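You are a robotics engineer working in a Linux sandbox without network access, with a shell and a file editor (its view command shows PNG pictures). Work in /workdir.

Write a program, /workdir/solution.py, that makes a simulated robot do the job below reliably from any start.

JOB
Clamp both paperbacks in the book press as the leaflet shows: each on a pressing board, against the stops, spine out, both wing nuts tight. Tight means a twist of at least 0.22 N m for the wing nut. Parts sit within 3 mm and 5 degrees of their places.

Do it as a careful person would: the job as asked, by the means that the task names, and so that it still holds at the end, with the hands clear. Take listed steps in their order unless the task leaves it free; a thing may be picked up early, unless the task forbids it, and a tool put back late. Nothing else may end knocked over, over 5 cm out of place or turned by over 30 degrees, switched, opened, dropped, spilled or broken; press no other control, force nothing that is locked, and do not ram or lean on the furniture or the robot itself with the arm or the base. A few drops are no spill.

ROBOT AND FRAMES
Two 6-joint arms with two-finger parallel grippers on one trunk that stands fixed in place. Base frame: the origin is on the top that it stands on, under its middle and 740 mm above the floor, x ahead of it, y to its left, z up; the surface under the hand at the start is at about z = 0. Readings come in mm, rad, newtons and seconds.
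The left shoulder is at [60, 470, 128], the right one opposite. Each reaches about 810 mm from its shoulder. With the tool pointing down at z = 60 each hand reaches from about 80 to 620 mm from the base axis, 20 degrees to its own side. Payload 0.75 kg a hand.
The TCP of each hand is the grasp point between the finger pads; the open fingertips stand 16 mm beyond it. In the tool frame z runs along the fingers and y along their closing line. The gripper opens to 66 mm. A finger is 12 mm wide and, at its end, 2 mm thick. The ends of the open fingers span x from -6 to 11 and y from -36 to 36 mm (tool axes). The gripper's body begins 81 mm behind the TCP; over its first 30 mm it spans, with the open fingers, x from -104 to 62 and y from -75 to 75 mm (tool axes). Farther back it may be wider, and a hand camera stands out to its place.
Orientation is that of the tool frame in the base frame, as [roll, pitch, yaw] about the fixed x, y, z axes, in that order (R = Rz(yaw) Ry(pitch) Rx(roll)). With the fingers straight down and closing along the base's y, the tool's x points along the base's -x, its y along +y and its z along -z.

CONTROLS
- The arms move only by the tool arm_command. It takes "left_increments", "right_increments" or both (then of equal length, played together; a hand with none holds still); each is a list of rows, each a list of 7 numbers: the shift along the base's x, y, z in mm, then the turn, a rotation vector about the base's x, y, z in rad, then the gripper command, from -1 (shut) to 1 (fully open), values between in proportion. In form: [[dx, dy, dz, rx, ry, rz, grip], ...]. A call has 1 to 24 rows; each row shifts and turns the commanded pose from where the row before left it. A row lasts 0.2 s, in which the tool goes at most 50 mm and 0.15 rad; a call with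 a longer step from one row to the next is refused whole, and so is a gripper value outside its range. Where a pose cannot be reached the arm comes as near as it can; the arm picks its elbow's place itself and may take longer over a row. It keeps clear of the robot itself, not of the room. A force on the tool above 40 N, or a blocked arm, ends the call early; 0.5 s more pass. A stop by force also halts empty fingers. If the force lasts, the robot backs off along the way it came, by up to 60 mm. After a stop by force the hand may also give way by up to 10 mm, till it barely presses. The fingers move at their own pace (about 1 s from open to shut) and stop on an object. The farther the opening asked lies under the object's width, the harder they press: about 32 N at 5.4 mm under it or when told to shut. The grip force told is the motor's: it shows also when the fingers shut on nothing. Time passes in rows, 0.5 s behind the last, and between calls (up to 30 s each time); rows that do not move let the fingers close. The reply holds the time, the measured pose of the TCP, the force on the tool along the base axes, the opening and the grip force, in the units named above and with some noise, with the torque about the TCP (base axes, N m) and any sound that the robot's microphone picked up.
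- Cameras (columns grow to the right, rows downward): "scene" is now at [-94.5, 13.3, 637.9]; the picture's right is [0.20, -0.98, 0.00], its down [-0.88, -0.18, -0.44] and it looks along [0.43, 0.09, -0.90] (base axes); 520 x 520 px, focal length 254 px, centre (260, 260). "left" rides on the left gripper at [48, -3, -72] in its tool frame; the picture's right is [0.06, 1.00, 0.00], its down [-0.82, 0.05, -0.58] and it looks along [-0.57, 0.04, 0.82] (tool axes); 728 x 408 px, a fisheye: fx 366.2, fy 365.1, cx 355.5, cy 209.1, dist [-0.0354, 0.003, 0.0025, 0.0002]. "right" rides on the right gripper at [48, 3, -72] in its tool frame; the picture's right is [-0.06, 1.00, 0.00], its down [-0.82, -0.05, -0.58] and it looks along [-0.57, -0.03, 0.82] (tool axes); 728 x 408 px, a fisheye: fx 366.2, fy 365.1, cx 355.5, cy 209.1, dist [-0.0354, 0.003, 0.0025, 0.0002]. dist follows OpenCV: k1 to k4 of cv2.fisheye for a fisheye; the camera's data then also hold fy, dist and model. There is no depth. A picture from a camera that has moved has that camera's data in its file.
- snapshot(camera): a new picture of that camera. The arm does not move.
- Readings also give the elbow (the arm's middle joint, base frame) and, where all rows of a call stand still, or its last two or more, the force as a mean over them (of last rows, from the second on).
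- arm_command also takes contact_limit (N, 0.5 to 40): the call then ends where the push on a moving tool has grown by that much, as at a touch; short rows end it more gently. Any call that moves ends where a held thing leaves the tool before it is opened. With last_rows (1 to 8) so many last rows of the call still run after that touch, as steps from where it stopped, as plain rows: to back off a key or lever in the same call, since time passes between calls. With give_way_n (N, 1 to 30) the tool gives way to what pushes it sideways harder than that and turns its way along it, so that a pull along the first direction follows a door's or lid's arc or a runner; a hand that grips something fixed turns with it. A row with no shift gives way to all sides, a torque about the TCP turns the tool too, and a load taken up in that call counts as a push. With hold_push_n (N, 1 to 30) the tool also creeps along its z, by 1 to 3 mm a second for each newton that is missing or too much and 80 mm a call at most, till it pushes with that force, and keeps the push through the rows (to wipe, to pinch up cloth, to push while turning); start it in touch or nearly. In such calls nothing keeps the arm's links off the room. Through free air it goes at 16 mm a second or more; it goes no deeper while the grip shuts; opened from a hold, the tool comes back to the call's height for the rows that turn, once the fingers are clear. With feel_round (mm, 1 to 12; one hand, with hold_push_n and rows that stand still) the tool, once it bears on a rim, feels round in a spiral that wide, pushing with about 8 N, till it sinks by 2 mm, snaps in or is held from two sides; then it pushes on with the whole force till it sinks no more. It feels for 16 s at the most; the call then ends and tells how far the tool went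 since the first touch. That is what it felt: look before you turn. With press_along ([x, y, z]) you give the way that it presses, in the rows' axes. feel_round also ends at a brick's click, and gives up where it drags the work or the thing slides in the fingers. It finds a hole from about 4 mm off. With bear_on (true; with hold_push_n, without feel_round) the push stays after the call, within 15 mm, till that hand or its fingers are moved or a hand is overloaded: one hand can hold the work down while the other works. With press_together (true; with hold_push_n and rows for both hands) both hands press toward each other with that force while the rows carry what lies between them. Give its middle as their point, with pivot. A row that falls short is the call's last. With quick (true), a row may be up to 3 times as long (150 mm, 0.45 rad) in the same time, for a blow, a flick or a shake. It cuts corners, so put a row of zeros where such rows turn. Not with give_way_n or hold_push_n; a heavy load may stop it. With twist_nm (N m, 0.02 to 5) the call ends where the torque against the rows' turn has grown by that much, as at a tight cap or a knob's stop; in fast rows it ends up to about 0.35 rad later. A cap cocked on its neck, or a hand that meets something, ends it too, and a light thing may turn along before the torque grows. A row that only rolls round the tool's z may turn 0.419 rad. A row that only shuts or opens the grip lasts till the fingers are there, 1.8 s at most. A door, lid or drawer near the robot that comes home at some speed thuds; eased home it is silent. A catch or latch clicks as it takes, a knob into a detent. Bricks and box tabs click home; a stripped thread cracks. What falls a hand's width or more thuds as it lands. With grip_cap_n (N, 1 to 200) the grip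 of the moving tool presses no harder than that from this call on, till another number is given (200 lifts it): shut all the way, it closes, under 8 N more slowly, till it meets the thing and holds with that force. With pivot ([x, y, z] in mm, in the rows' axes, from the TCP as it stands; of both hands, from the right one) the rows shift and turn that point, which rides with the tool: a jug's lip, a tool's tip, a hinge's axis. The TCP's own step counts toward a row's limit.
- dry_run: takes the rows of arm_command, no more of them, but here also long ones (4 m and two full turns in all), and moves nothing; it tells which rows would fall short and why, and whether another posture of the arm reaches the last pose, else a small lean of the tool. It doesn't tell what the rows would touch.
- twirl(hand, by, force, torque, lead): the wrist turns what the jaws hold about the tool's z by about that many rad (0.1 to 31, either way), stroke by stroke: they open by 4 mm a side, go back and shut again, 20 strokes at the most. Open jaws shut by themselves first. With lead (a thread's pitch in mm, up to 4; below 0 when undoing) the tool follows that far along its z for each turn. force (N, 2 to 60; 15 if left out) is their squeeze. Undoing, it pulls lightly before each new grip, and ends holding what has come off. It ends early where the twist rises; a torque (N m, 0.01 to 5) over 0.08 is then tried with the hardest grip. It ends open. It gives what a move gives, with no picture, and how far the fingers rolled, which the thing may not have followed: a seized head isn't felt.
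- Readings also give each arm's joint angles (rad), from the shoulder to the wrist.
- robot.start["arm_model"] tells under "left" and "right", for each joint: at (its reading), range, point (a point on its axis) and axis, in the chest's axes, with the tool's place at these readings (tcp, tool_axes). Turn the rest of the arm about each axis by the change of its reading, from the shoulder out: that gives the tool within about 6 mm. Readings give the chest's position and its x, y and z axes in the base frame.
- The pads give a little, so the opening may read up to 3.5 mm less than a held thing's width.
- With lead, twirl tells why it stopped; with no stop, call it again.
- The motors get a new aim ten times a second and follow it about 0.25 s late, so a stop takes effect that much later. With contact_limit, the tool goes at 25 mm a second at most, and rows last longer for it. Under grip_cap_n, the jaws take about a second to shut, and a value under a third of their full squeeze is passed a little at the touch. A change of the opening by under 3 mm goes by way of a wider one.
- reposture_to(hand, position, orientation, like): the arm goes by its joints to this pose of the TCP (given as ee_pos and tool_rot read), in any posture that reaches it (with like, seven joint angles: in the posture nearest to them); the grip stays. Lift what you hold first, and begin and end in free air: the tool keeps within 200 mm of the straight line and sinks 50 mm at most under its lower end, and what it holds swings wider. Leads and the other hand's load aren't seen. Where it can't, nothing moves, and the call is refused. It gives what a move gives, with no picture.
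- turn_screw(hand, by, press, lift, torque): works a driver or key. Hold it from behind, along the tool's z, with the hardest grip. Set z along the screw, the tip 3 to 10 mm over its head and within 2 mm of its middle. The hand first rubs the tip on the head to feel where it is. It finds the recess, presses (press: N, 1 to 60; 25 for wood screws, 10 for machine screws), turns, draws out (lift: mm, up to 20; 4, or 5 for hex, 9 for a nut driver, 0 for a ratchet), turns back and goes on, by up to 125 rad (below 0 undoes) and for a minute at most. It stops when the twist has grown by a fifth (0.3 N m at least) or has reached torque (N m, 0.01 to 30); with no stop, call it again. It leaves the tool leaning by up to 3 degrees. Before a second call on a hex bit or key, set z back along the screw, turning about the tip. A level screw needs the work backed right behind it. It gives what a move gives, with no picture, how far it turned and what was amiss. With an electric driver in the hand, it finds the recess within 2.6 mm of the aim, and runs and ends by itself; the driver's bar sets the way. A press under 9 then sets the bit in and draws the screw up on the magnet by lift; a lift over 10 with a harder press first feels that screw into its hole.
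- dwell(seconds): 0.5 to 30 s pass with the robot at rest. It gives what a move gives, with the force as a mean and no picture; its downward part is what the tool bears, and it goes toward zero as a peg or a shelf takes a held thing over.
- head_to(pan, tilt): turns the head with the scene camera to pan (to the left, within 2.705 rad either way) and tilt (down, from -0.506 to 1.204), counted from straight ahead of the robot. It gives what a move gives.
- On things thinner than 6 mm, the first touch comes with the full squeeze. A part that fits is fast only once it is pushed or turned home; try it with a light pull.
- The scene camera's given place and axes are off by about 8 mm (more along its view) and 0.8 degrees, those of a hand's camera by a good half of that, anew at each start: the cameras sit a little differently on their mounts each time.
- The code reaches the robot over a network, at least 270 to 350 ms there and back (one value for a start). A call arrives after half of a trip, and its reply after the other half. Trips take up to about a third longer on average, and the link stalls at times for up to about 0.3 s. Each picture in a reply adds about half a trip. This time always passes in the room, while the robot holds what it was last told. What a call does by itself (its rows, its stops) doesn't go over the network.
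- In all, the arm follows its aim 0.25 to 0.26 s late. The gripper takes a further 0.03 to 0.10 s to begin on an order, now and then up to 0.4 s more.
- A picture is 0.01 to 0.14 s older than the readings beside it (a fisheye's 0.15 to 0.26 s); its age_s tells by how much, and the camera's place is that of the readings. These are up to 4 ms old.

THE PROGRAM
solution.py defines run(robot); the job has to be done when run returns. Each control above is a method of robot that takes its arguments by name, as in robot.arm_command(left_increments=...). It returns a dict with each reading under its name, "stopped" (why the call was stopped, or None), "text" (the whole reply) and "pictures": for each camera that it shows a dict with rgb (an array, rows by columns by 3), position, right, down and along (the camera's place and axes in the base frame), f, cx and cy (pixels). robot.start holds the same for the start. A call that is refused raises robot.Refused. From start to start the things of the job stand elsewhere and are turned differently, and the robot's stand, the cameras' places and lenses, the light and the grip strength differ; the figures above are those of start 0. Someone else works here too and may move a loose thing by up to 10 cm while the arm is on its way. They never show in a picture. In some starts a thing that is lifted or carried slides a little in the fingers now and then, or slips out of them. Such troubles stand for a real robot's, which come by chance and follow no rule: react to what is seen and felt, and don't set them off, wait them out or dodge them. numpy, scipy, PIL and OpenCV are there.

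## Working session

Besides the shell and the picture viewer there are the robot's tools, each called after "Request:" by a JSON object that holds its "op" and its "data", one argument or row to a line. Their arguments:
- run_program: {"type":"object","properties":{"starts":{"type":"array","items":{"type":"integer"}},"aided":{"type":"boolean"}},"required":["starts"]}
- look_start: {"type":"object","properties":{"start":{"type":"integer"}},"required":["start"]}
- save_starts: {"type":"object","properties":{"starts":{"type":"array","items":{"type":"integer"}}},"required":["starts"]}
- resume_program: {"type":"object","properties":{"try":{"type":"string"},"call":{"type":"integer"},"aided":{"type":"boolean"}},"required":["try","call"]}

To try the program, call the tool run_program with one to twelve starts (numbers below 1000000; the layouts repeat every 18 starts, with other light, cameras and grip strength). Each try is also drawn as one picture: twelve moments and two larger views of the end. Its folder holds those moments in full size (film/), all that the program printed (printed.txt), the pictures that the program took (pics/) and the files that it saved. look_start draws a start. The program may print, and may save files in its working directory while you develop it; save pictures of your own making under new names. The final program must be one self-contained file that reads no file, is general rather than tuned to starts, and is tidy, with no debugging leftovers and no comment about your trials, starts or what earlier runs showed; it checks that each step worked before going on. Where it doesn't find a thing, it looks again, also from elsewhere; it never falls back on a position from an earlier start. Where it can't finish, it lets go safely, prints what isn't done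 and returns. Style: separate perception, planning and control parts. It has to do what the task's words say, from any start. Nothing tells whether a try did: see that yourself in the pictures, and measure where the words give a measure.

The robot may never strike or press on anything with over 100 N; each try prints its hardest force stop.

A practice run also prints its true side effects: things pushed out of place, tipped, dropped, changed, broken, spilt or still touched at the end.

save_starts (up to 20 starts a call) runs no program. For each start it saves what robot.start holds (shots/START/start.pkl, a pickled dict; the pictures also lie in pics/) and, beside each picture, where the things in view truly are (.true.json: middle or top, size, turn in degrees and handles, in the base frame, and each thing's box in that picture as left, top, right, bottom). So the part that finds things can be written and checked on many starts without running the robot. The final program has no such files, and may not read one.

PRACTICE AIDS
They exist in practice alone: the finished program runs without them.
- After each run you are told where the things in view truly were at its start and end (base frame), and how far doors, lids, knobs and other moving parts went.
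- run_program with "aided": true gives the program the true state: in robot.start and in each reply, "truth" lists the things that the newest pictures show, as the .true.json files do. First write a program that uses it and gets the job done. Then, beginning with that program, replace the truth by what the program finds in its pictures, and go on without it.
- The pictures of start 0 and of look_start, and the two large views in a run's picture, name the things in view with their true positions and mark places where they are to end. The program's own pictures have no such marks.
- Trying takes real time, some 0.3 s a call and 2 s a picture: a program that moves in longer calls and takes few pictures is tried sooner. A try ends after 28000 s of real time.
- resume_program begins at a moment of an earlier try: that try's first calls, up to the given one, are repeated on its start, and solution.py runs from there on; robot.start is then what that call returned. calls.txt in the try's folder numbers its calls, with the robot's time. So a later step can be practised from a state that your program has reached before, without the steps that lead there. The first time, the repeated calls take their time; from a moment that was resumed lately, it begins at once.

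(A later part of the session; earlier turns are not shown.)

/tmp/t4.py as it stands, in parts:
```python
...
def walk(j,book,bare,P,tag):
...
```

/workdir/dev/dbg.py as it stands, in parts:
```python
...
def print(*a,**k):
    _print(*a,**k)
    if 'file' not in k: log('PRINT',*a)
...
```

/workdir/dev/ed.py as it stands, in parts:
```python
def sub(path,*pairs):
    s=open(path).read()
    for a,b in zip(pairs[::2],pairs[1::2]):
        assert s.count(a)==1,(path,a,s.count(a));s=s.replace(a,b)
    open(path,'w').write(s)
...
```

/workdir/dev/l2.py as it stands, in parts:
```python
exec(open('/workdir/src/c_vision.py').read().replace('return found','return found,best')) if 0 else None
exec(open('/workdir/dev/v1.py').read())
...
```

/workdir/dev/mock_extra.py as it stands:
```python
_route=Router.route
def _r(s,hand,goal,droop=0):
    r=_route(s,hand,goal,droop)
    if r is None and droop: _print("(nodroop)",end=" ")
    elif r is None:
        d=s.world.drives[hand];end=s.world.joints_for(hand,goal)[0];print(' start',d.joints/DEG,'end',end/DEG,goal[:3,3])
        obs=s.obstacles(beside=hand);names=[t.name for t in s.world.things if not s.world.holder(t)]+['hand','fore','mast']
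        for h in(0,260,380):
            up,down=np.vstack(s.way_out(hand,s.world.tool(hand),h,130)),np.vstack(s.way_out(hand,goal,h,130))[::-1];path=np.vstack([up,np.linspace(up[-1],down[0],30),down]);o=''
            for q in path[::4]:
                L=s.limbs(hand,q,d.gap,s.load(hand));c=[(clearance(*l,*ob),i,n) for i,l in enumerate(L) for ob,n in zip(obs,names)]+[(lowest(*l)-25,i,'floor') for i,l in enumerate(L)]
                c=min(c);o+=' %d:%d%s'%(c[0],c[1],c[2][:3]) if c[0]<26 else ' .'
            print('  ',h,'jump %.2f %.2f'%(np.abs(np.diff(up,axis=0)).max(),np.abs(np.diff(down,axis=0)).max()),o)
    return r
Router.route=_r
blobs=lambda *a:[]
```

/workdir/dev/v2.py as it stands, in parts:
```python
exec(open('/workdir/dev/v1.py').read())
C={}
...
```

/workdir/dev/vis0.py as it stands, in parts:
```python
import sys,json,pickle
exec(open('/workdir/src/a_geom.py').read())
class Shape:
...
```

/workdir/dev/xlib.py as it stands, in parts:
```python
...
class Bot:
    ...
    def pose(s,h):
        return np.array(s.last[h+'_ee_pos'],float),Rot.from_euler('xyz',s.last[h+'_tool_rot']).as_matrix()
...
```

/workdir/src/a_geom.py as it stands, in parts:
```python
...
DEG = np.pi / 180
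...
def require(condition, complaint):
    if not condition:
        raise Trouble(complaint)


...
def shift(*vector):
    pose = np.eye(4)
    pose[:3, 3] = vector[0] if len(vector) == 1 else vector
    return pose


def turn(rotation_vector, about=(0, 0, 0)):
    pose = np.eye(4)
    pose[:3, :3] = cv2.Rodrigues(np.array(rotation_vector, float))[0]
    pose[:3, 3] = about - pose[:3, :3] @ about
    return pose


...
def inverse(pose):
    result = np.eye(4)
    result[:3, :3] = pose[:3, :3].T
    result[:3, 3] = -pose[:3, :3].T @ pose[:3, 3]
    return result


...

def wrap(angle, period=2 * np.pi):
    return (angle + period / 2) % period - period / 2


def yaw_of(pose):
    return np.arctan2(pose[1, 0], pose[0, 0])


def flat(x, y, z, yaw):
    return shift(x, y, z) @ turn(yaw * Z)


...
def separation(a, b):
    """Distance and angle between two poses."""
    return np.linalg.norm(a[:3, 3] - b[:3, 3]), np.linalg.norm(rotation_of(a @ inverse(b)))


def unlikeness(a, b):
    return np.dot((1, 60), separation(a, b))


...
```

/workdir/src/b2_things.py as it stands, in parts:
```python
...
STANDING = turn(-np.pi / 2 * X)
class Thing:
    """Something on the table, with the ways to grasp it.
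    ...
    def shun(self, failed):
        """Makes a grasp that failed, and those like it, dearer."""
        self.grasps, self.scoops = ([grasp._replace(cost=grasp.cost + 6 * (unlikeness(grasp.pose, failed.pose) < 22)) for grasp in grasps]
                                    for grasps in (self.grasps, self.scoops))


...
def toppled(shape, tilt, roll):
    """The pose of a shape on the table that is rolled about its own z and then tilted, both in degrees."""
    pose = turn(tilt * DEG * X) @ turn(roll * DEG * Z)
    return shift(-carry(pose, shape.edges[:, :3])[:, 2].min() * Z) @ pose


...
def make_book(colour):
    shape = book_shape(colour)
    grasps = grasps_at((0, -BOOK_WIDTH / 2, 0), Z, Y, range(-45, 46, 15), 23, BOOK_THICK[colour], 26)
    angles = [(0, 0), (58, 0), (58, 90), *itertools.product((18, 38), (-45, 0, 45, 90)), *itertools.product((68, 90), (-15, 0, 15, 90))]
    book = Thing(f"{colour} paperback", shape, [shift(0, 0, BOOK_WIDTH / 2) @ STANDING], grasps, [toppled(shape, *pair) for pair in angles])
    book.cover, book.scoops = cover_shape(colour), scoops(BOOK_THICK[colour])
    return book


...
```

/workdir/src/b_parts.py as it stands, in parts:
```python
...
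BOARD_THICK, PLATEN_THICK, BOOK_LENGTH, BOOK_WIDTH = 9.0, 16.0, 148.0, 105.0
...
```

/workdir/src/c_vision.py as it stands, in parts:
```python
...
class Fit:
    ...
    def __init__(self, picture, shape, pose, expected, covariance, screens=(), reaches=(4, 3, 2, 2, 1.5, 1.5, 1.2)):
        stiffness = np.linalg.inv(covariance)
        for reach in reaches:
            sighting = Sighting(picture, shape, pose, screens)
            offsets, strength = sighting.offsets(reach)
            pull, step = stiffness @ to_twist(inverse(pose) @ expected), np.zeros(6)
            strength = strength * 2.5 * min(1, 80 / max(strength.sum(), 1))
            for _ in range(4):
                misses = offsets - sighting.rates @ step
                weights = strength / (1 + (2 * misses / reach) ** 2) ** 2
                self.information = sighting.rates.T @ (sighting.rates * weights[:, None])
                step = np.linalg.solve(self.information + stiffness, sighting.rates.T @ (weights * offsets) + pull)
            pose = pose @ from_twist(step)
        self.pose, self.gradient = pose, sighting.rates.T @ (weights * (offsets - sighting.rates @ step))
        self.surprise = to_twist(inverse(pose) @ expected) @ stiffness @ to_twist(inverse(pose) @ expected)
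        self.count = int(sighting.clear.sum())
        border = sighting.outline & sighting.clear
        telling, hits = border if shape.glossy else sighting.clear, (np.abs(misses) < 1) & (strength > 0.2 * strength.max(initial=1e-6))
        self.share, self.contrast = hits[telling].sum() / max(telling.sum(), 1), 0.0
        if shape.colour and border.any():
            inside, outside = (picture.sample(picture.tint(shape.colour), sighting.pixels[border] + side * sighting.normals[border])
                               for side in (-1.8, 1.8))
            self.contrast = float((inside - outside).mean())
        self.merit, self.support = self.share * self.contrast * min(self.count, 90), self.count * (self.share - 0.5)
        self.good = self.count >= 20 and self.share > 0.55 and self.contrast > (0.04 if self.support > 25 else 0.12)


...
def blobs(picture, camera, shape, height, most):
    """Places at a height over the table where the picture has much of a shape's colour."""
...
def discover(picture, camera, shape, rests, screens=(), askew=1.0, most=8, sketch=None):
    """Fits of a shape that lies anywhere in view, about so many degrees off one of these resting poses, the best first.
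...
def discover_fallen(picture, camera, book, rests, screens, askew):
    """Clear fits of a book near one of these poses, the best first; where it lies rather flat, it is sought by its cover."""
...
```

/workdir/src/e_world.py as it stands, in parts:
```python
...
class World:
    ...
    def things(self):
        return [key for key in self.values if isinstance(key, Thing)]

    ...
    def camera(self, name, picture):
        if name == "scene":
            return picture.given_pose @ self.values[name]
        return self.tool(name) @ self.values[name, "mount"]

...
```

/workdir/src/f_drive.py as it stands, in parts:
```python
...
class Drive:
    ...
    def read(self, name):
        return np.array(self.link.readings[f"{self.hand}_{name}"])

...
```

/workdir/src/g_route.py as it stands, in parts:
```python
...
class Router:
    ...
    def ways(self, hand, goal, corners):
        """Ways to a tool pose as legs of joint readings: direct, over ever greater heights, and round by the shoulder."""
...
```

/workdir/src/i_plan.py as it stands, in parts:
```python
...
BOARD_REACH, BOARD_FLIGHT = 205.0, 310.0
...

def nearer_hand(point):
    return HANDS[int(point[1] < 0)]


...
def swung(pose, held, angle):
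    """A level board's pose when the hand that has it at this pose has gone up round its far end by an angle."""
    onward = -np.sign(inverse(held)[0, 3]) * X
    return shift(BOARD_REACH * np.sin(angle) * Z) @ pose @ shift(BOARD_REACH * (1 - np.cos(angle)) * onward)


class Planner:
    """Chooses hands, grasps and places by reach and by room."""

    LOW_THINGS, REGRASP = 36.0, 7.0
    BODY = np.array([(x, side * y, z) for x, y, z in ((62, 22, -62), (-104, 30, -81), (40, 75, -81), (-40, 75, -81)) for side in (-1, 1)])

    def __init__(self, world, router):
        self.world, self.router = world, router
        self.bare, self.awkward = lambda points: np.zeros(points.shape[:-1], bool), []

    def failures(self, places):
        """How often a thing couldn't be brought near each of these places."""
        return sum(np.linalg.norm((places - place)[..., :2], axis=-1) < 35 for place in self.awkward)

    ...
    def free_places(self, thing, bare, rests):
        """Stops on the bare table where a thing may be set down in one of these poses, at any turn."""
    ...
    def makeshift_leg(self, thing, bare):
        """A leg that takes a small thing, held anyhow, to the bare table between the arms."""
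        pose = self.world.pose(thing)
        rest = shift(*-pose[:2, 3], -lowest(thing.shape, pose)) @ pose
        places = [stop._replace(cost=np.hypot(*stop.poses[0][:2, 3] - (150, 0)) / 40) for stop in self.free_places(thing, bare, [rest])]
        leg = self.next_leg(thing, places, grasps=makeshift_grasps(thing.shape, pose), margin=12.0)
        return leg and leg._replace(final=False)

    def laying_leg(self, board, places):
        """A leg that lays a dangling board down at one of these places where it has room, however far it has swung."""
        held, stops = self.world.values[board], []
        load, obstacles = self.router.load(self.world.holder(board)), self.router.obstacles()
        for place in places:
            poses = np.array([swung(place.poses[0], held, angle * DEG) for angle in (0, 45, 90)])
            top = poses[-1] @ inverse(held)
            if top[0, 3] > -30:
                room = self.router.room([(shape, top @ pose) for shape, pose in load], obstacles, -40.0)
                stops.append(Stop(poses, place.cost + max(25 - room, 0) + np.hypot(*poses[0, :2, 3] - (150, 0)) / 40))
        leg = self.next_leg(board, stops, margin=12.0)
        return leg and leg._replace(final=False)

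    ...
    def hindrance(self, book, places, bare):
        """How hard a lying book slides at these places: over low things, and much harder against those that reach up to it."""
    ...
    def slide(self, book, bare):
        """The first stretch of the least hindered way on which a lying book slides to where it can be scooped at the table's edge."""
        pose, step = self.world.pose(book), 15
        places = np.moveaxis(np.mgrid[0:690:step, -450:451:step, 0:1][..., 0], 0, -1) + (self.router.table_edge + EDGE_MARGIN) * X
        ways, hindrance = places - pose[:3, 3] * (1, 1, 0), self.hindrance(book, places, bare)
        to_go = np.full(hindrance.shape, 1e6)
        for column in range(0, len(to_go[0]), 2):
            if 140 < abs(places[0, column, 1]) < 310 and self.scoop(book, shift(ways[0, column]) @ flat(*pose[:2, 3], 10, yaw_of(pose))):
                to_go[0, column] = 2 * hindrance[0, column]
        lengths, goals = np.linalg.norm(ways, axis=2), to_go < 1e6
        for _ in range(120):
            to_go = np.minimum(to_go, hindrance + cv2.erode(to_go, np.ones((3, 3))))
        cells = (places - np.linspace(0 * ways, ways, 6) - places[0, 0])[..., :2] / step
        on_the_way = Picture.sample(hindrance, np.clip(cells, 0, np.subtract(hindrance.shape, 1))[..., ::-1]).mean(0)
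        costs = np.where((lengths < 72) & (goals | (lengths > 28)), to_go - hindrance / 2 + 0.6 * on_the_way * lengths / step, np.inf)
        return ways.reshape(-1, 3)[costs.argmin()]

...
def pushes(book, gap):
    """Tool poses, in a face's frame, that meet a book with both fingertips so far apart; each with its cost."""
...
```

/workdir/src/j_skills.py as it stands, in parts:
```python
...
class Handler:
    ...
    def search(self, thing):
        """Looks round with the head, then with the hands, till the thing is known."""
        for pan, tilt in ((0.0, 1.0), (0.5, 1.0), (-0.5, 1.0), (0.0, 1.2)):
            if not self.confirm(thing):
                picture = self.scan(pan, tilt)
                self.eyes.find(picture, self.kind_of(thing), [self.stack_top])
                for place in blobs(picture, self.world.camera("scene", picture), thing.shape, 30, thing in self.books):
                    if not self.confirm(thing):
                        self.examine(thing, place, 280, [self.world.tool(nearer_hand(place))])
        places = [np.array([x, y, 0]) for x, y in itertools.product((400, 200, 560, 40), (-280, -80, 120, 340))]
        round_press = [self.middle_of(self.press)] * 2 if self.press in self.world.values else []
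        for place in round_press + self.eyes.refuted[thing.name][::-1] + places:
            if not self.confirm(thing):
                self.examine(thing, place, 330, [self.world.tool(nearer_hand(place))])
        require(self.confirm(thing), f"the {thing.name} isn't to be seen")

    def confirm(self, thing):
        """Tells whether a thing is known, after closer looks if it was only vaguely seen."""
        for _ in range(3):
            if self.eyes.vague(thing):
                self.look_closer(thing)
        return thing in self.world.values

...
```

```bash
cd /workdir; cat src/e_world.py src/e2_eyes.py src/d_kin.py src/g_route.py
```

```text
# ============================================================================
# Perception: one estimate of the things and of the arms' and cameras' errors
# ============================================================================

class World:
    """A Kalman filter over poses. Each error is a twist in the frame of its own pose.

    A hand's true pose is that of its joint readings plus constant offsets, moved by
    a slack that changes as the arm moves. The pose of a thing that a hand or the press
    carries is kept in the carrier's frame.
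    """

    SLACK = spread(0.9, 0.22)
    PICTURE = spread(0.15, 0.12)

    def __init__(self, drives):
        self.drives, self.values, self.slots, self.covariance = drives, {}, {}, np.zeros((0, 0))
        self.carrier, self.last = {}, {}
        self.put("scene", np.eye(4), spread((8, 8, 14), 0.9))
        for hand, drive in drives.items():
            self.put((hand, "offsets"), np.zeros(6), np.diag(np.array([0.8, 1.0, 1.2, 2.2, 2.0, 3.0]) * DEG) ** 2)
            self.put((hand, "slack"), np.eye(4), self.SLACK)
            self.put((hand, "mount"), MOUNTS[hand], spread(4.5, 0.5))
            self.last[hand] = drive.arm.tool(drive.joints)

    @property
    def things(self):
        return [key for key in self.values if isinstance(key, Thing)]

    def put(self, key, value, covariance):
        """Sets a value afresh, with no ties to the others."""
        if key not in self.slots:
            self.slots[key] = slice(len(self.covariance), len(self.covariance) + 6)
            self.covariance = np.pad(self.covariance, (0, 6))
        slot = self.slots[key]
        self.covariance[slot] = self.covariance[:, slot] = 0
        self.values[key], self.covariance[slot, slot] = value, covariance

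    def doubt(self, key, covariance):
        self.covariance[self.slots[key], self.slots[key]] += covariance

    def upright(self, thing, mm, degrees):
        """A covariance along and about the base's axes at a thing's middle, in the thing's frame."""
        pose = self.pose(thing)
        return spread(mm, degrees, inverse(pose) @ shift(carry(pose, thing.shape.bounds.mean(0))))

    def catch_up(self):
        """Lets the slack of each hand fade and renew with the way that it has gone."""
        for hand, drive in self.drives.items():
            now, key = drive.arm.tool(drive.joints), (hand, "slack")
            distance, angle = separation(now, self.last[hand])
            kept = np.exp(-distance / 120 - angle / 0.6)
            self.values[key], self.last[hand] = from_twist(kept * to_twist(self.values[key])), now
            self.covariance[self.slots[key]] *= kept
            self.covariance[:, self.slots[key]] *= kept
            self.doubt(key, (1 - kept ** 2) * self.SLACK + (distance > 0) * spread(0.25, 0.05))

    def tool(self, hand):
        self.catch_up()
        drive = self.drives[hand]
        return drive.arm.tool(drive.joints + self.values[hand, "offsets"]) @ self.values[hand, "slack"]

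    def joints_for(self, hand, poses):
        """The joint readings at which the tool truly has these poses, and the reach left over."""
        joints, spare = self.drives[hand].arm.solve(np.asarray(poses) @ inverse(self.values[hand, "slack"]))
        return joints - self.values[hand, "offsets"], spare

    def pose(self, thing):
        """Where a thing, or the tool of a named hand, is in the base frame."""
        if thing in HANDS:
            return self.tool(thing)
        require(thing in self.values, f"the {thing.name} is lost from sight")
        return self.pose(self.carrier[thing]) @ self.values[thing] if thing in self.carrier else self.values[thing]

    def held(self, hand):
        return next((thing for thing, carrier in self.carrier.items() if carrier == hand), None)

    def holder(self, thing):
        return self.carrier[thing] if self.carrier.get(thing) in HANDS else None

    def place(self, thing, pose, mm, degrees, carrier=None):
        """Takes a thing to be at a pose in the base frame, or in that of its carrier."""
        self.carrier.pop(thing, None)
        if carrier:
            self.carrier[thing] = carrier
        self.put(thing, pose, np.zeros((6, 6)))
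        self.doubt(thing, self.upright(thing, mm, degrees))

    def forget(self, thing):
        self.carrier.pop(thing, None)
        self.values.pop(thing, None)

    def effect(self, key, pose):
        """How the errors move a pose whose own error has this key, as base-frame twists."""
        rates = np.zeros((6, len(self.covariance)))
        rates[:, self.slots[key]] = adjoint(pose)
        return rates

    def effects(self, thing):
        """How all errors move a thing or a named hand's tool."""
        if thing in HANDS:
            drive, rates = self.drives[thing], self.effect((thing, "slack"), self.tool(thing))
            rates[:, self.slots[thing, "offsets"]] = drive.arm.screws(drive.joints + self.values[thing, "offsets"])
            return rates
        return self.effect(thing, self.pose(thing)) + (self.effects(self.carrier[thing]) if thing in self.carrier else 0)

    def camera(self, name, picture):
        if name == "scene":
            return picture.given_pose @ self.values[name]
        return self.tool(name) @ self.values[name, "mount"]

    def relation(self, name, picture, thing):
        """A thing's pose in a camera's frame, and how the errors move it in its own frame."""
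        camera, pose = self.camera(name, picture), self.pose(thing)
        rates = self.effect(name, camera) if name == "scene" else self.effect((name, "mount"), camera) + self.effects(name)
        return inverse(camera) @ pose, adjoint(inverse(pose)) @ (self.effects(thing) - rates)

    def weigh(self, fit, relation):
        """The fit's pull on the errors, its gain, and how unlikely it is."""
        expected, rates = relation
        prior = rates @ self.covariance @ rates.T + self.PICTURE
        gain = np.linalg.inv(np.eye(6) + fit.information @ prior)
        pull = gain @ (fit.information @ to_twist(inverse(expected) @ fit.pose) + fit.gradient)
        return pull, gain @ fit.information, pull @ prior @ pull

    def absorb(self, fit, name, picture, thing):
        """Takes in the fit of a thing, or of a named hand's fingers."""
        total = np.zeros(len(self.covariance))
        for _ in range(3):
            expected, rates = self.relation(name, picture, thing)
            pull, gain, _ = self.weigh(fit, (expected, rates))
            step = self.covariance @ rates.T @ (pull + gain @ rates @ total) - total
            total += step
            for key, value in self.values.items():
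                part = step[self.slots[key]]
                self.values[key] = value + part if value.ndim == 1 else value @ from_twist(part)
        shared = self.covariance @ rates.T
        self.covariance -= shared @ gain @ shared.T
        self.covariance = (self.covariance + self.covariance.T) / 2


class Eyes:
    """Takes pictures and keeps the world's estimate up with them."""

    def __init__(self, link, world):
        self.link, self.world = link, world
        self.doubtful, self.refuted = {}, collections.defaultdict(list)
        pictures = link.readings["pictures"]
        self.white = {name: table_colour(data["rgb"]) for name, data in pictures.items()}

    def picture(self, name, mask=True):
        picture = Picture(self.link.call("snapshot", camera=name)["pictures"][name], self.white[name])
        picture.name, world = name, self.world
        if name == "scene":
            camera = inverse(world.camera(name, picture))
            for hand, drive in world.drives.items():
                for shape, pose in drive.arm.links(drive.joints + world.values[hand, "offsets"], 38.0):
                    picture.cover(carry(camera @ pose, list(itertools.product(*shape.bounds.T))))
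        elif mask:
            for side in (-1, 1):
                picture.cover(carry(inverse(world.values[name, "mount"]), on_finger(FINGER, world.drives[name].gap, side)))
        return picture

    def screens(self, picture, but=()):
        """What may hide a thing from the camera, with poses in the camera's frame."""
        world = self.world
        solids = [(thing.shape, world.pose(thing)) for thing in world.things if thing not in but]
        solids += [(hand_shape(round(drive.gap)), world.tool(hand)) for hand, drive in world.drives.items() if hand != picture.name]
        camera = inverse(world.camera(picture.name, picture))
        return [(shape, camera @ pose) for shape, pose in solids]

    def check_fingers(self, hand):
        """Finds where the camera sits on a hand from the outline of the open fingers."""
        picture = self.picture(hand, mask=False)
        expected, rates = self.world.relation(hand, picture, hand)
        doubt = 2 * rates @ self.world.covariance @ rates.T + spread(0.3, 0.2)
        fit = match(picture, fingers_shape(self.world.drives[hand].gap), expected, doubt)
        if fit.share > 0.7:
            self.world.absorb(fit, hand, picture, hand)
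        return fit.share > 0.7

    def taken(self, thing, pose, sight=0 * Z):
        """Whether another thing of the same kind is at this pose, or a loose one on this line of sight through it."""
        middle = thing.shape.bounds.mean(0)
        for other in self.world.things:
            if other is not thing and other.name == thing.name:
                off = carry(pose - self.world.pose(other), middle)
                off -= (other not in self.world.carrier) * (off @ sight) * sight
                if np.linalg.norm(off) < 25 or clearance(thing.shape, pose, other.shape, self.world.pose(other)) < -2:
                    return True
        return False

    def see(self, picture, thing, roving=True):
        """Looks for a thing about where it should be; if roving, also where it may have got to."""
        world, screens = self.world, self.screens(picture, [thing])
        expected, rates = relation = world.relation(picture.name, picture, thing)
        doubt = 2 * rates @ world.covariance @ rates.T + spread(0.5, 0.4)
        if world.holder(thing):
            leeway = spread((4, 1, 4), (2, 10, 2), inverse(world.values[thing]))
        elif thing in world.carrier:
            leeway = world.upright(thing, (6, 6, 4), (3, 3, 4))
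        else:
            leeway = world.upright(thing, (40, 40, 4), (2.5, 2.5, 15))
        fit = match(picture, thing.shape, expected, doubt, screens)
        if roving and (fit.share < 0.75 or not fit.good):
            wider = match(picture, thing.shape, expected, doubt + leeway, screens)
            if wider.good and wider.support > max(fit.support + 12, 10):
                fit = wider
        if not fit.good or self.taken(thing, world.camera(picture.name, picture) @ fit.pose):
            return None
        if world.weigh(fit, relation)[2] > 25:
            sure = fit.support >= 10 if thing in world.carrier else fit.share > 0.78 and fit.count > min(len(thing.shape.edges) / 7, 130)
            if not (roving and sure):
                return None
            world.doubt(thing, leeway)
        world.absorb(fit, picture.name, picture, thing)
        return fit

    def see_turn(self, picture, nut):
        """Finds how far a nut on its stud is turned, if the picture shows it at another turn than expected."""
        world, screens = self.world, self.screens(picture, [nut])
        expected, _ = world.relation(picture.name, picture, nut)
        doubt = spread((2, 2, 1), (1, 1, 10))
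        fits = [match(picture, nut.shape, expected @ turn(angle * Z), doubt, screens) for angle in np.arange(6) * 30 * DEG]
        best = max(fits, key=lambda fit: (fit.good, fit.share))
        if best.good and best.share > max(fits[0].share + 0.1, 0.62):
            world.values[nut] = world.values[nut] @ turn(yaw_of(inverse(expected) @ best.pose) * Z)
            world.doubt(nut, world.upright(nut, (0, 0, 0.3), (0, 0, 5)))

    def look(self, name, *things, besides=()):
        """Takes a picture and tells which of the things are seen in it; others are used if they show."""
        picture = self.picture(name)
        for thing in things:
            if thing.spins and thing in self.world.carrier and not self.world.holder(thing):
                self.see_turn(picture, thing)
        seen = [self.see(picture, thing) for thing in things]
        for thing in besides:
            self.see(picture, thing, roving=False)
        return seen

    def find(self, picture, things, floors=(10.0,), askew=1.0):
        """Searches the whole picture for things of one kind that aren't known, resting at about these heights.

        If they may be askew by more than a degree, they may also have tumbled.
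        """
        world, missing = self.world, [thing for thing in things if thing not in self.world.values]
        if not missing:
            return
        camera, screens = world.camera(picture.name, picture), self.screens(picture)
        shape, cover = things[0].shape, things[0].cover
        rests = [shift(floor * Z) @ rest for floor in floors for rest in things[0].rests + things[0].tumbles * (askew > 1)]
        fallen = cover and askew > 1
        fits = discover_fallen(picture, camera, things[0], rests, screens, askew) if fallen else discover(picture, camera, shape, rests, screens, askew)
        refuted = self.refuted[things[0].name] * (picture.name == "scene")
        solids = [(other.shape, world.pose(other)) for other in world.things if other.rests]
        for fit in fits:
            middle = carry(fit.pose, shape.bounds.mean(0))
            sight, plain = camera[:3, :3] @ unit(middle), fit.good and fit.share >= 0.7 and fit.count >= 40
            plain &= all(np.linalg.norm(np.cross(point - camera[:3, 3], sight)) > 25 for point in refuted)
            if not missing or not plain or self.taken(missing[0], camera @ fit.pose, sight):
                continue
            room = min((clearance(shape, camera @ fit.pose, *solid) for solid in solids), default=np.inf)
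            if room > -7:
                thing = missing.pop(0)
                pose = spine_first(picture, thing, fit.pose) if fallen else title_first(picture, fit.pose) if cover else fit.pose
                world.place(thing, camera @ pose, (40, 40, 11), (3, 3, 10))
                world.absorb(Fit(picture, shape, pose, pose, spread(8, 4), screens), picture.name, picture, thing)
                pixels = picture.focal[0] * np.ptp(shape.bounds[:, 0]) / np.linalg.norm(middle)
                found_again = cover and not fallen and thing in self.doubtful
                self.doubtful[thing] = pixels < 32 or (picture.name == "scene" and room < 5) or bool(found_again)

    def vague(self, thing):
        """Whether a loose thing was too small or too close to others, where it was found, to tell how it lies."""
        return thing in self.world.values and thing not in self.world.carrier and self.doubtful[thing]

    def bare_table(self, picture, margin, but=()):
        """A test of where this picture shows nothing but the table and these things, with so many pixels round it."""
        camera = inverse(self.world.camera(picture.name, picture))
        bare = cv2.medianBlur(np.uint8(picture.tint("table") > 0.3), 3)
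        for thing in but:
            outline = cv2.convexHull(np.int32(picture.project(carry(camera @ self.world.pose(thing), thing.shape.hull))))
            cv2.polylines(cv2.fillConvexPoly(bare, outline, 1), [outline], True, 1, 5)
        bare = cv2.erode(cv2.morphologyEx(bare, cv2.MORPH_OPEN, np.ones((9, 9))), np.ones((2 * margin + 1,) * 2))
        bare[[0, -1]] = bare[:, [0, -1]] = 0

        def test(points):
            pixels = np.clip(picture.project(carry(camera, points)) + 0.5, 0, np.subtract(bare.shape[::-1], 1)).astype(int)
            return bare[pixels[..., 1], pixels[..., 0]] > 0

        return test


class Kinematics:
    """Closed-form model of one arm, taken from the robot's own description of it.

    Its joint angles are the readings with their signs made alike for both arms.
    """

    def __init__(self, model, chest):
        self.used = [i for i, axis in enumerate(model["axis"]) if any(axis)]
        frame, axes, points = shift(chest), [], []
        for i in self.used:
            axis, point = unit(model["axis"][i]), np.array(model["point"][i])
            axes.append(frame[:3, :3] @ axis)
            points.append(carry(frame, point))
            frame = frame @ turn(-model["at"][i] * axis, point)
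        tool = frame @ from_axes(*model["tool_axes"], model["tcp"])
        self.signs = np.sign(np.sum(axes, axis=1))
        self.limits = np.sort(np.array(model["range"])[self.used] * self.signs[:, None])
        self.shoulder = points[1]
        self.upper = (points[2] - points[1]) * (1, 0, 1)
        self.fore = np.linalg.norm(points[4] - points[2])
        self.hand = np.linalg.norm(tool[:3, 3] - points[4])
        self.flange = np.round(tool[:3, :3])
        self.span, self.crook = np.linalg.norm(self.upper) + self.fore, np.arctan2(self.upper[0], self.upper[2])

    def frames(self, joints):
        """Poses of the six links, each with its origin on its joint, and of the tool."""
        frame, result = shift(self.shoulder), []
        offsets = (0 * Z, 0 * Z, self.upper, 0 * Z, self.fore * Z, 0 * Z)
        for angle, axis, offset in zip(joints, (Z, Y, Y, Z, Y, Z), offsets):
            frame = frame @ shift(offset) @ turn(angle * axis)
            result.append(frame)
        return result + [frame @ from_axes(*self.flange.T, self.hand * Z)]

    def tool(self, joints):
        return self.frames(joints)[-1]

    def links(self, joints, half_width):
        """The solids of the upper arm, the forearm and the wrist."""
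        frames = self.frames(joints)
        poses, lengths = (frames[1] @ turn(self.crook * Y), frames[2], frames[4]), (self.span - self.fore, self.fore, self.hand - 140)
        return [(limb_shape(length, half_width), pose) for length, pose in zip(lengths, poses)]

    def screws(self, joints):
        """Base-frame twists of the tool for a unit turn of each joint, as columns."""
        return np.column_stack([adjoint(frame)[:, column] for frame, column in zip(self.frames(joints), (5, 4, 4, 5, 4, 5))])

    def solve(self, poses):
        """Elbow-up joint angles for one pose or many, and the reach that is left over."""
        poses = np.asarray(poses)
        arm = poses[..., :3, 3] - self.hand * poses[..., :3, 2] - self.shoulder
        radius, length = np.hypot(arm[..., 0], arm[..., 1]), np.linalg.norm(arm, axis=-1)
        upper = np.linalg.norm(self.upper)
        bend = np.arccos(np.clip((length ** 2 - upper ** 2 - self.fore ** 2) / (2 * upper * self.fore), -1, 1))
        rise = np.arctan2(radius, arm[..., 2]) - np.arctan2(self.fore * np.sin(bend), upper + self.fore * np.cos(bend))
        heading = np.arctan2(arm[..., 1], arm[..., 0])
        forearm = Rotation.from_euler("ZY", np.stack([heading, rise + bend], -1)).as_matrix()
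        wrist = np.swapaxes(forearm, -1, -2) @ poses[..., :3, :3] @ self.flange.T
        joints = np.stack([heading, rise - self.crook, bend + self.crook,
                           np.arctan2(wrist[..., 1, 2], wrist[..., 0, 2]),
                           np.arccos(np.clip(wrist[..., 2, 2], -1, 1)),
                           np.arctan2(wrist[..., 2, 1], -wrist[..., 2, 0])], -1)
        return joints, self.span - length

    def room(self, joints):
        """The least distance of any joint from its end stops."""
        return np.minimum(joints - self.limits[:, 0], self.limits[:, 1] - joints).min(-1)

    def can_follow(self, path):
        """Whether a path of joint angles has no jump, meets no end stop and never has the elbow straight."""
        return np.abs(np.diff(path, axis=0)).max() < 0.3 and self.room(path).min() > 0 and path[:, 2].min() > self.crook + 0.1


# ============================================================================
# Planning: room to move
# ============================================================================

def box_distance(points, boxes):
    """The least distance of the points from the boxes; below 0 if one is inside."""
    out = np.abs(points[:, None] - boxes.mean(1)) - np.ptp(boxes, axis=1) / 2
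    return (np.linalg.norm(np.maximum(out, 0), axis=2) + np.minimum(out.max(2), 0)).min()


def clearance(shape, pose, other, other_pose, enough=40.0):
    """The distance between two solids, up to what is enough."""
    least, relative = enough, inverse(other_pose) @ pose
    for one, two, seen in ((shape, other, relative), (other, shape, inverse(relative))):
        points = carry(seen, one.hull)
        points = points[((points > two.bounds[0] - enough) & (points < two.bounds[1] + enough)).all(1)]
        if len(points):
            least = min(least, box_distance(points, two.boxes))
    return least


class Router:
    """Finds free ways for an arm among the things, the robot's body and the other arm."""

    SPARE_REACH, SPARE_ANGLE = 24.0, 0.1

    def __init__(self, world):
        self.world, self.body = world, body_shape([drive.arm.shoulder for drive in world.drives.values()])
        self.forearm, self.table_edge = limb_shape(world.drives["left"].arm.fore), -np.inf

    def heights(self, points):
        """How far points are over the table, or beyond its near edge."""
        return np.maximum(points[..., 2], 2 * (self.table_edge - points[..., 0]))

    def limbs(self, hand, joints, gap, load=()):
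        """The solids of an arm at these readings; load holds shapes with their poses in the tool frame."""
        frames = self.world.drives[hand].arm.frames(joints + self.world.values[hand, "offsets"])
        tool = frames[-1] @ self.world.values[hand, "slack"]
        return [(hand_shape(round(gap)), tool), (self.forearm, frames[2])] + [(shape, tool @ pose) for shape, pose in load]

    def load(self, hand, droop=0.0):
        """The held thing in the tool frame; if it is held far from its middle, also as it would hang after drooping."""
        thing = self.world.held(hand)
        if not thing:
            return []
        pose = self.world.values[thing]
        overhang = carry(pose, thing.shape.bounds.mean(0))[0]
        angles = np.arange(4) * 30 * DEG if thing.dangles else {0.0, droop * (abs(overhang) > 60)}
        return [(thing.shape, turn(-angle * np.sign(overhang) * Y) @ pose) for angle in angles]

    def obstacles(self, but=(), beside=None):
        """The solids in the room; with a hand named, also the arm that works beside it."""
        world = self.world
        solids = [(thing.shape, world.pose(thing)) for thing in world.things if thing not in but and not world.holder(thing)]
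        for hand, drive in world.drives.items():
            if beside not in (hand, None):
                solids += self.limbs(hand, drive.joints, drive.gap, self.load(hand))
        return solids + [(self.body, np.eye(4))]

    def filled(self, points, but=()):
        """Which of the points lie in a solid."""
        inside = np.zeros(points.shape[:-1], bool)
        for shape, pose in self.obstacles(but):
            there = carry(inverse(pose), points)
            near = ((there > shape.boxes[:, 0].min(0)) & (there < shape.boxes[:, 1].max(0))).all(-1)
            inside[near] |= ((there[near, None] > shape.boxes[:, 0]) & (there[near, None] < shape.boxes[:, 1])).all(2).any(1)
        return inside

    def room(self, solids, obstacles, floor=0.0):
        heights = [self.heights(carry(pose, shape.hull)).min() - floor for shape, pose in solids]
        return min(heights + [clearance(*solid, *obstacle) for solid in solids for obstacle in obstacles])

    def allows(self, hand, joints, spare):
        within = self.world.drives[hand].arm.room(joints) > self.SPARE_ANGLE
        return (spare > self.SPARE_REACH) & within & (joints[..., 4] > 0.25) & (np.abs(joints[..., 3]) < 2.2)

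    def line(self, hand, start, goal):
        """Joint readings along the straight way between two tool poses."""
        distance, angle = separation(start, goal)
        count = int(max(distance / 6, angle / 0.04)) + 2
        return self.world.joints_for(hand, [blend(start, goal, share) for share in np.linspace(0, 1, count)])[0]

    def drawn_in(self, hand, pose):
        """A tool pose moved towards the shoulder as far as the arm's reach asks."""
        inward = unit((self.world.drives[hand].arm.shoulder - carry(pose, -200 * Z)) * (1, 1, 0))
        poses = np.array([shift(drawn * inward) @ pose for drawn in range(0, 300, 4)])
        return poses[np.argmax(self.world.joints_for(hand, poses)[1] > self.SPARE_REACH)]

    def way_out(self, hand, pose, height, aside):
        """The way from a tool pose up to a height and then aside towards the arm's shoulder, as legs."""
        top = self.drawn_in(hand, shift(max(height - pose[2, 3], 0) * Z) @ pose)
        outward = np.sign(self.world.drives[hand].arm.shoulder[1]) * Y
        return [self.line(hand, pose, top), self.line(hand, top, self.drawn_in(hand, shift(aside * outward) @ top))]

    def plain_corners(self, hand, start, end):
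        """Joint readings to pass between two others: none, or the arm folded."""
        middle = (start + end) / 2
        return [[], [np.array([middle[0], -0.45, 1.75, 0, 1.75, middle[5]])]]

    def far_corners(self, hand, start, end):
        """Joint readings over the table to pass between two others, with the wrist rolled before or after."""
        side = np.sign(self.world.drives[hand].arm.shoulder[1])
        places = itertools.product((280, 420), side * np.array([-100, 120]), (240, 340))
        corners = [self.world.joints_for(hand, self.drawn_in(hand, pointing(place, Y, -Z)))[0] for place in places]
        return [[np.append(corner[:5], roll)] for corner in corners for roll in (start[5], end[5])]

    def ways(self, hand, goal, corners):
        """Ways to a tool pose as legs of joint readings: direct, over ever greater heights, and round by the shoulder."""
        arm, ways = self.world.drives[hand].arm, []
        for aside, height in itertools.product((0, 130), (0, 200, 260, 320, 380)):
            out, back = (self.way_out(hand, pose, height, aside) for pose in (self.world.tool(hand), goal))
            for between in corners(hand, out[-1][-1], back[-1][-1]):
                marks = [out[-1][-1], *between, back[-1][-1]]
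                across = [np.linspace(a, b, int(np.abs(a - b).max() / 0.03) + 2) for a, b in zip(marks, marks[1:])]
                legs = out + across + [leg[::-1] for leg in back[::-1]]
                ways.append([leg for leg in legs if np.ptp(leg, axis=0).max() > 1e-4] or legs[-1:])
        return [legs for legs in ways if all(map(arm.can_follow, legs))]

    def route(self, hand, goal, droop=0.0):
        """The first way to a tool pose that keeps the widest margin; None if all are too tight."""
        drive, obstacles, load = self.world.drives[hand], self.obstacles(beside=hand), self.load(hand, droop)

        @functools.cache
        def room_and_place(joints):
            joints = np.array(joints)
            return self.room(self.limbs(hand, joints, drive.gap, load), obstacles, 25.0), drive.arm.tool(joints)[:3, 3]

        ends = [room_and_place(tuple(joints)) for joints in (drive.joints, self.world.joints_for(hand, goal)[0])]

        def free(joints, margin):
            room, place = room_and_place(tuple(joints))
            return room >= min([margin] + [near - 3 + margin / 160 * np.linalg.norm(place - end) for near, end in ends])

        for corners, margins in ((self.plain_corners, (25, 15)), (self.far_corners, (15,)), (self.plain_corners, (8,)), (self.far_corners, (8,))):
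            for margin, legs in itertools.product(margins, self.ways(hand, goal, corners)):
                if all(free(joints, margin) for leg in legs for joints in leg[::3]):
                    return legs
        return None
```

```bash
cd /workdir; cp -r src /tmp/src_045; cat dev/ed.py; cat > /tmp/e1.py <<'EOF'
import sys; sys.path.insert(0,'/workdir/dev')
from ed import *
sub('/workdir/src/i_plan.py',
'''    """A level board's pose when the hand that has it at this pose has gone up round its far end by an angle."""
    onward = -np.sign(inverse(held)[0, 3]) * X
    return shift(BOARD_REACH * np.sin(angle) * Z) @ pose @ shift(BOARD_REACH * (1 - np.cos(angle)) * onward)
''',
'''    """A board's pose, had it not swung, when the hand that has it at this pose has gone up round its far end by an angle.

    Up there the hand leans back, so that a board that hangs plumb doesn't come to stand on its end.
    """
    grip = inverse(held)[:3, 3]
    onward = -np.sign(grip[0]) * X
    lean = turn(min(angle / 2, 25 * DEG) * np.cross(onward, Z), grip)
    return shift(BOARD_REACH * np.sin(angle) * Z) @ pose @ shift(BOARD_REACH * (1 - np.cos(angle)) * onward) @ lean
''')
sub('/workdir/src/j_skills.py',
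'''                for place in blobs(picture, self.world.camera("scene", picture), thing.shape, 30, thing in self.books):
                    if not self.confirm(thing):
''',
'''                for place in blobs(picture, self.world.camera("scene", picture), thing.shape, 30, most=1):
                    if thing in self.books and not self.confirm(thing):
''')
EOF
python /tmp/e1.py
cat > /workdir/final.sh <<'EOF'
#!/bin/bash
cd /workdir; cat src/a_geom.py src/b_parts.py src/b2_things.py src/c_vision.py src/e_world.py src/e2_eyes.py src/d_kin.py src/g_route.py src/i_plan.py src/f_drive.py src/h_hand.py src/j_skills.py src/k_job.py > ${1:-solution.py}; python -m py_compile ${1:-solution.py}
EOF
chmod +x final.sh; ./final.sh /tmp/fin.py; awk 'length>135{print FILENAME": "FNR": "length}' src/*.py
python - <<'EOF'
import ast,re,collections
s=open('/tmp/fin.py').read();t=ast.parse(s)
names=[]
for n in ast.walk(t):
    if isinstance(n,(ast.FunctionDef,ast.ClassDef)): names.append(n.name)
    if isinstance(n,ast.Assign):
        for g in n.targets:
            for m in ast.walk(g):
                if isinstance(m,ast.Name) and m.id.isupper(): names.append(m.id)
                if isinstance(m,ast.Attribute): names.append(m.attr)
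print([n for n in set(names) if len(re.findall(r'\b'+n+r'\b',s))<2])
EOF
python -m pyflakes /tmp/fin.py 2>&1 | head
```

```text
def sub(path,*pairs):
    s=open(path).read()
    for a,b in zip(pairs[::2],pairs[1::2]):
        assert s.count(a)==1,(path,a,s.count(a));s=s.replace(a,b)
    open(path,'w').write(s)
def between(path,a,b,new):
    s=open(path).read();i=s.index(a);j=s.index(b,i) if b else len(s);open(path,'w').write(s[:i]+new+s[j:])
src/b2_things.py: 21: 138
src/b2_things.py: 78: 136
src/b2_things.py: 79: 140
src/c_vision.py: 239: 136
src/e2_eyes.py: 71: 137
src/e2_eyes.py: 112: 152
src/g_route.py: 134: 146
src/i_plan.py: 46: 138
src/i_plan.py: 114: 139
src/i_plan.py: 133: 136
src/i_plan.py: 179: 137
src/j_skills.py: 321: 136
['wrap']
python3.13: No module named pyflakes
```

```bash
cd /workdir; cat mock.sh; cat dev/hack2.py; ls start0/pics; ls pics | head
```

```text
#!/bin/bash
export OMP_NUM_THREADS=1 OPENBLAS_NUM_THREADS=1
(python /workdir/dev/mock.py 0 1 2 3 4 5 6 7 8 > /tmp/a.txt 2>&1 & python /workdir/dev/mock.py 9 10 11 12 13 14 15 16 17 > /tmp/b.txt 2>&1; wait); cat /tmp/a.txt /tmp/b.txt
_call3=Link.call
def _sw(self,control,**k):
    a=_S.get('swing')
    if a and control=='arm_command' and _S.get('intravel'):
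        key=[x for x in k if x.endswith('_increments')][0];h=key.split('_')[0];w=_S['job'].world
        if w.held(h) in _S['job'].boards and len(k[key])>6:
            rows=k[key];i=int(a['at']*len(rows));_S['swing']=None
            if i: _call3(self,control,**{key:rows[:i]})
            _call3(self,control,**{key:[[0]*6+[-1]]*a['n']},grip_cap_n=a['cap']);log('SWUNG',a,w.tool(h)[:3,3])
            return _call3(self,control,**{key:rows[i:]},grip_cap_n=200)
    return _call3(self,control,**k)
Link.call=_sw
def run(robot):
    _S['step']=-1;_S['n']=0;_S['record']=False;rng=seed_of(robot)
    try:
        j=Job(robot);steps=j.steps()
        j.attempt(steps[0][1])
        swing=dict(at=rng.uniform(0.1,0.9),n=int(rng.integers(3,9)),cap=float(rng.uniform(3,6)))
        if j.world.pose(j.press)[0,3]<205:
            _S['swing']=swing;print('board',j.attempt(steps[1][1]))
        else:
            book=j.books[0];arm_drop(book,rng,40,380)
            def get():
                hand,pose=j.fetch(book,lambda:book_stops(j.world.pose(j.press),book,59))
                hand.travel(hand.holding_at(shift(60*Z)@pose));j.check_hold(hand)
            print('book',j.attempt(get),_S['drop'] is None)
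        save(j,'end')
    except Exception: print(traceback.format_exc()[-1200:])
000_left.json
000_left.png
000_right.json
000_right.png
000_scene.json
000_scene.png
all0.png
all1.png
all2.png
m.png
m2.png
```

```bash
cd /workdir; grep -n '\bwrap(' dev/*.py | grep -v '_wrap' | cut -c1-120 | head -5; cat > /tmp/e2.py <<'EOF'
import sys; sys.path.insert(0,'/workdir/dev')
from ed import *
sub('/workdir/src/a_geom.py','''def wrap(angle, period=2 * np.pi):
    return (angle + period / 2) % period - period / 2


''','')
sub('/workdir/src/b2_things.py',
'''        self.grasps, self.scoops = ([grasp._replace(cost=grasp.cost + 6 * (unlikeness(grasp.pose, failed.pose) < 22)) for grasp in grasps]
                                    for grasps in (self.grasps, self.scoops))
''','''        def priced(grasp):
            return grasp._replace(cost=grasp.cost + 6 * (unlikeness(grasp.pose, failed.pose) < 22))

        self.grasps, self.scoops = list(map(priced, self.grasps)), list(map(priced, self.scoops))
''',
'''    angles = [(0, 0), (58, 0), (58, 90), *itertools.product((18, 38), (-45, 0, 45, 90)), *itertools.product((68, 90), (-15, 0, 15, 90))]
    book = Thing(f"{colour} paperback", shape, [shift(0, 0, BOOK_WIDTH / 2) @ STANDING], grasps, [toppled(shape, *pair) for pair in angles])
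''','''    lying, leaning = itertools.product((18, 38), (-45, 0, 45, 90)), itertools.product((68, 90), (-15, 0, 15, 90))
    tumbles = [toppled(shape, *angles) for angles in [(0, 0), (58, 0), (58, 90), *lying, *leaning]]
    book = Thing(f"{colour} paperback", shape, [shift(0, 0, BOOK_WIDTH / 2) @ STANDING], grasps, tumbles)
''')
sub('/workdir/src/c_vision.py',
'''        telling, hits = border if shape.glossy else sighting.clear, (np.abs(misses) < 1) & (strength > 0.2 * strength.max(initial=1e-6))
''','''        telling = border if shape.glossy else sighting.clear
        hits = (np.abs(misses) < 1) & (strength > 0.2 * strength.max(initial=1e-6))
''')
sub('/workdir/src/e2_eyes.py',
'''        fits = discover_fallen(picture, camera, things[0], rests, screens, askew) if fallen else discover(picture, camera, shape, rests, screens, askew)
''','''        if fallen:
            fits = discover_fallen(picture, camera, things[0], rests, screens, askew)
        else:
            fits = discover(picture, camera, shape, rests, screens, askew)
''',
'''            sure = fit.support >= 10 if thing in world.carrier else fit.share > 0.78 and fit.count > min(len(thing.shape.edges) / 7, 130)
            if not (roving and sure):
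''','''            whole = fit.share > 0.78 and fit.count > min(len(thing.shape.edges) / 7, 130)
            if not (roving and (fit.support >= 10 if thing in world.carrier else whole)):
''')
sub('/workdir/src/g_route.py',
'''        for corners, margins in ((self.plain_corners, (25, 15)), (self.far_corners, (15,)), (self.plain_corners, (8,)), (self.far_corners, (8,))):
''','''        plain, far = self.plain_corners, self.far_corners
        for corners, margins in ((plain, (25, 15)), (far, (15,)), (plain, (8,)), (far, (8,))):
''',
'''((there > shape.boxes[:, 0].min(0)) & (there < shape.boxes[:, 1].max(0))).all(-1)''','''((there > shape.boxes[:, 0].min(0)) & (there < shape.boxes[:, 1].max(0))).all(-1)''')
sub('/workdir/src/i_plan.py',
'''    BODY = np.array([(x, side * y, z) for x, y, z in ((62, 22, -62), (-104, 30, -81), (40, 75, -81), (-40, 75, -81)) for side in (-1, 1)])
''','''    BODY = np.array([(x, side * y, z) for side in (-1, 1)
                     for x, y, z in ((62, 22, -62), (-104, 30, -81), (40, 75, -81), (-40, 75, -81))])
''',
'''        places = [stop._replace(cost=np.hypot(*stop.poses[0][:2, 3] - (150, 0)) / 40) for stop in self.free_places(thing, bare, [rest])]
''' if False else '''        places = [stop._replace(cost=np.hypot(*stop.poses[0][:2, 3] - (150, 0)) / 40) for stop in self.free_places(thing, bare, [rest])]
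''','''        places = [stop._replace(cost=remoteness(stop)) for stop in self.free_places(thing, bare, [rest])]
''',
'''max(25 - room, 0) + np.hypot(*poses[0, :2, 3] - (150, 0)) / 40))''','''max(25 - room, 0) + remoteness(place)))''',
'''def nearer_hand(point):''','''def remoteness(stop):
    """A cost that grows with a stop's distance from where both hands reach best."""
    return np.hypot(*stop.poses[0][:2, 3] - (150, 0)) / 40


def nearer_hand(point):''')
EOF
python /tmp/e2.py; awk 'length>135{print FILENAME": "FNR": "$0}' src/*.py
```

```text
dev/n7.py:12:        best=max(fits,key=lambda f:(f.good,f.share));y=lambda f:wrap(yaw_of(inverse(m['expected'])@f.pose),
dev/n7.py:13:        other=max([f.share for f in fits if abs(wrap((y(f)-y(best))*DEG,np.pi))>20*DEG],default=0)
dev/v4.py:11:            out+=' (%.2f %.2f d%.0f y%.0f)'%(f.share,f.contrast,np.linalg.norm(c-tt['centre']),wrap(yaw_of(
src/i_plan.py: 120:         options = [(cost, hand, [face @ tool, face @ shift(-(way + 14) * Y) @ tool]) for hand in HANDS for cost, tool in pushes(book, gap)]
src/i_plan.py: 185:             if 140 < abs(places[0, column, 1]) < 310 and self.scoop(book, shift(ways[0, column]) @ flat(*pose[:2, 3], 10, yaw_of(pose))):
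src/j_skills.py: 321:             require(not thing.dangles and separation(before, self.world.values[thing])[1] < 20 * DEG, "the board swings in the fingers")
```

```bash
cd /workdir; cat > /tmp/e3.py <<'EOF'
import sys; sys.path.insert(0,'/workdir/dev')
from ed import *
sub('/workdir/src/i_plan.py',
'''        options = [(cost, hand, [face @ tool, face @ shift(-(way + 14) * Y) @ tool]) for hand in HANDS for cost, tool in pushes(book, gap)]
''','''        options = [(cost, hand, [face @ tool, face @ shift(-(way + 14) * Y) @ tool])
                   for hand in HANDS for cost, tool in pushes(book, gap)]
''',
'''        to_go = np.full(hindrance.shape, 1e6)
''','''        to_go, lying = np.full(hindrance.shape, 1e6), flat(*pose[:2, 3], 10, yaw_of(pose))
''',
'''shift(ways[0, column]) @ flat(*pose[:2, 3], 10, yaw_of(pose))):''','''shift(ways[0, column]) @ lying):''')
sub('/workdir/src/j_skills.py',
'''            require(not thing.dangles and separation(before, self.world.values[thing])[1] < 20 * DEG, "the board swings in the fingers")
''','''            swing = separation(before, self.world.values[thing])[1]
            require(not thing.dangles and swing < 20 * DEG, "the board swings in the fingers")
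''')
EOF
python /tmp/e3.py; ./mk.sh; export OMP_NUM_THREADS=1 OPENBLAS_NUM_THREADS=1; (python dev/mock.py 0 > /tmp/a.txt 2>&1 & python dev/mock.py 9 > /tmp/b.txt 2>&1; wait); cat /tmp/a.txt /tmp/b.txt | cut -c1-200 | tail
```

```text
Broken off by TypeError("<lambda>() got an unexpected keyword argument 'most'").
Not done: find the press, put in the first board, put in the green paperback, put in the second board, put in the pink paperback, put on the platen, screw on the first wing nut, screw on the second wi
start 0 calls 3 rows 30 0s
Broken off by TypeError("<lambda>() got an unexpected keyword argument 'most'").
Not done: find the press, put in the first board, put in the green paperback, put in the second board, put in the pink paperback, put on the platen, screw on the first wing nut, screw on the second wi
start 9 calls 3 rows 18 0s
```

View /workdir/start0/pics/000_scene.png

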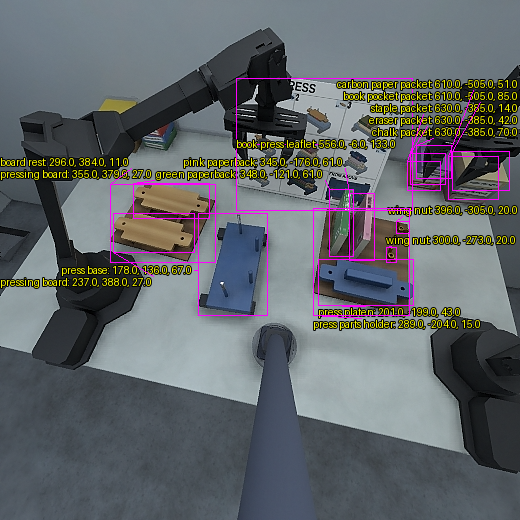

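```bash
cd /workdir; grep -n 'blobs' dev/mock.py | cut -c1-200; sed -i 's/blobs=lambda \*a:/blobs=lambda *a,**k:/' dev/mock.py; grep -n 'blobs' dev/mock.py | cut -c1-200; export OMP_NUM_THREADS=1 OPENBLAS_NUM_THREADS=1; (python dev/mock.py 0 > /tmp/a.txt 2>&1 & python dev/mock.py 9 > /tmp/b.txt 2>&1; wait); cat /tmp/a.txt /tmp/b.txt | cut -c1-200 | tail
```

```text
Broken off by TypeError("<lambda>() got an unexpected keyword argument 'most'").
Not done: find the press, put in the first board, put in the green paperback, put in the second board, put in the pink paperback, put on the platen, screw on the first wing nut, screw on the second wi
start 0 calls 3 rows 30 0s
Broken off by TypeError("<lambda>() got an unexpected keyword argument 'most'").
Not done: find the press, put in the first board, put in the green paperback, put in the second board, put in the pink paperback, put on the platen, screw on the first wing nut, screw on the second wi
start 9 calls 3 rows 18 0s
```

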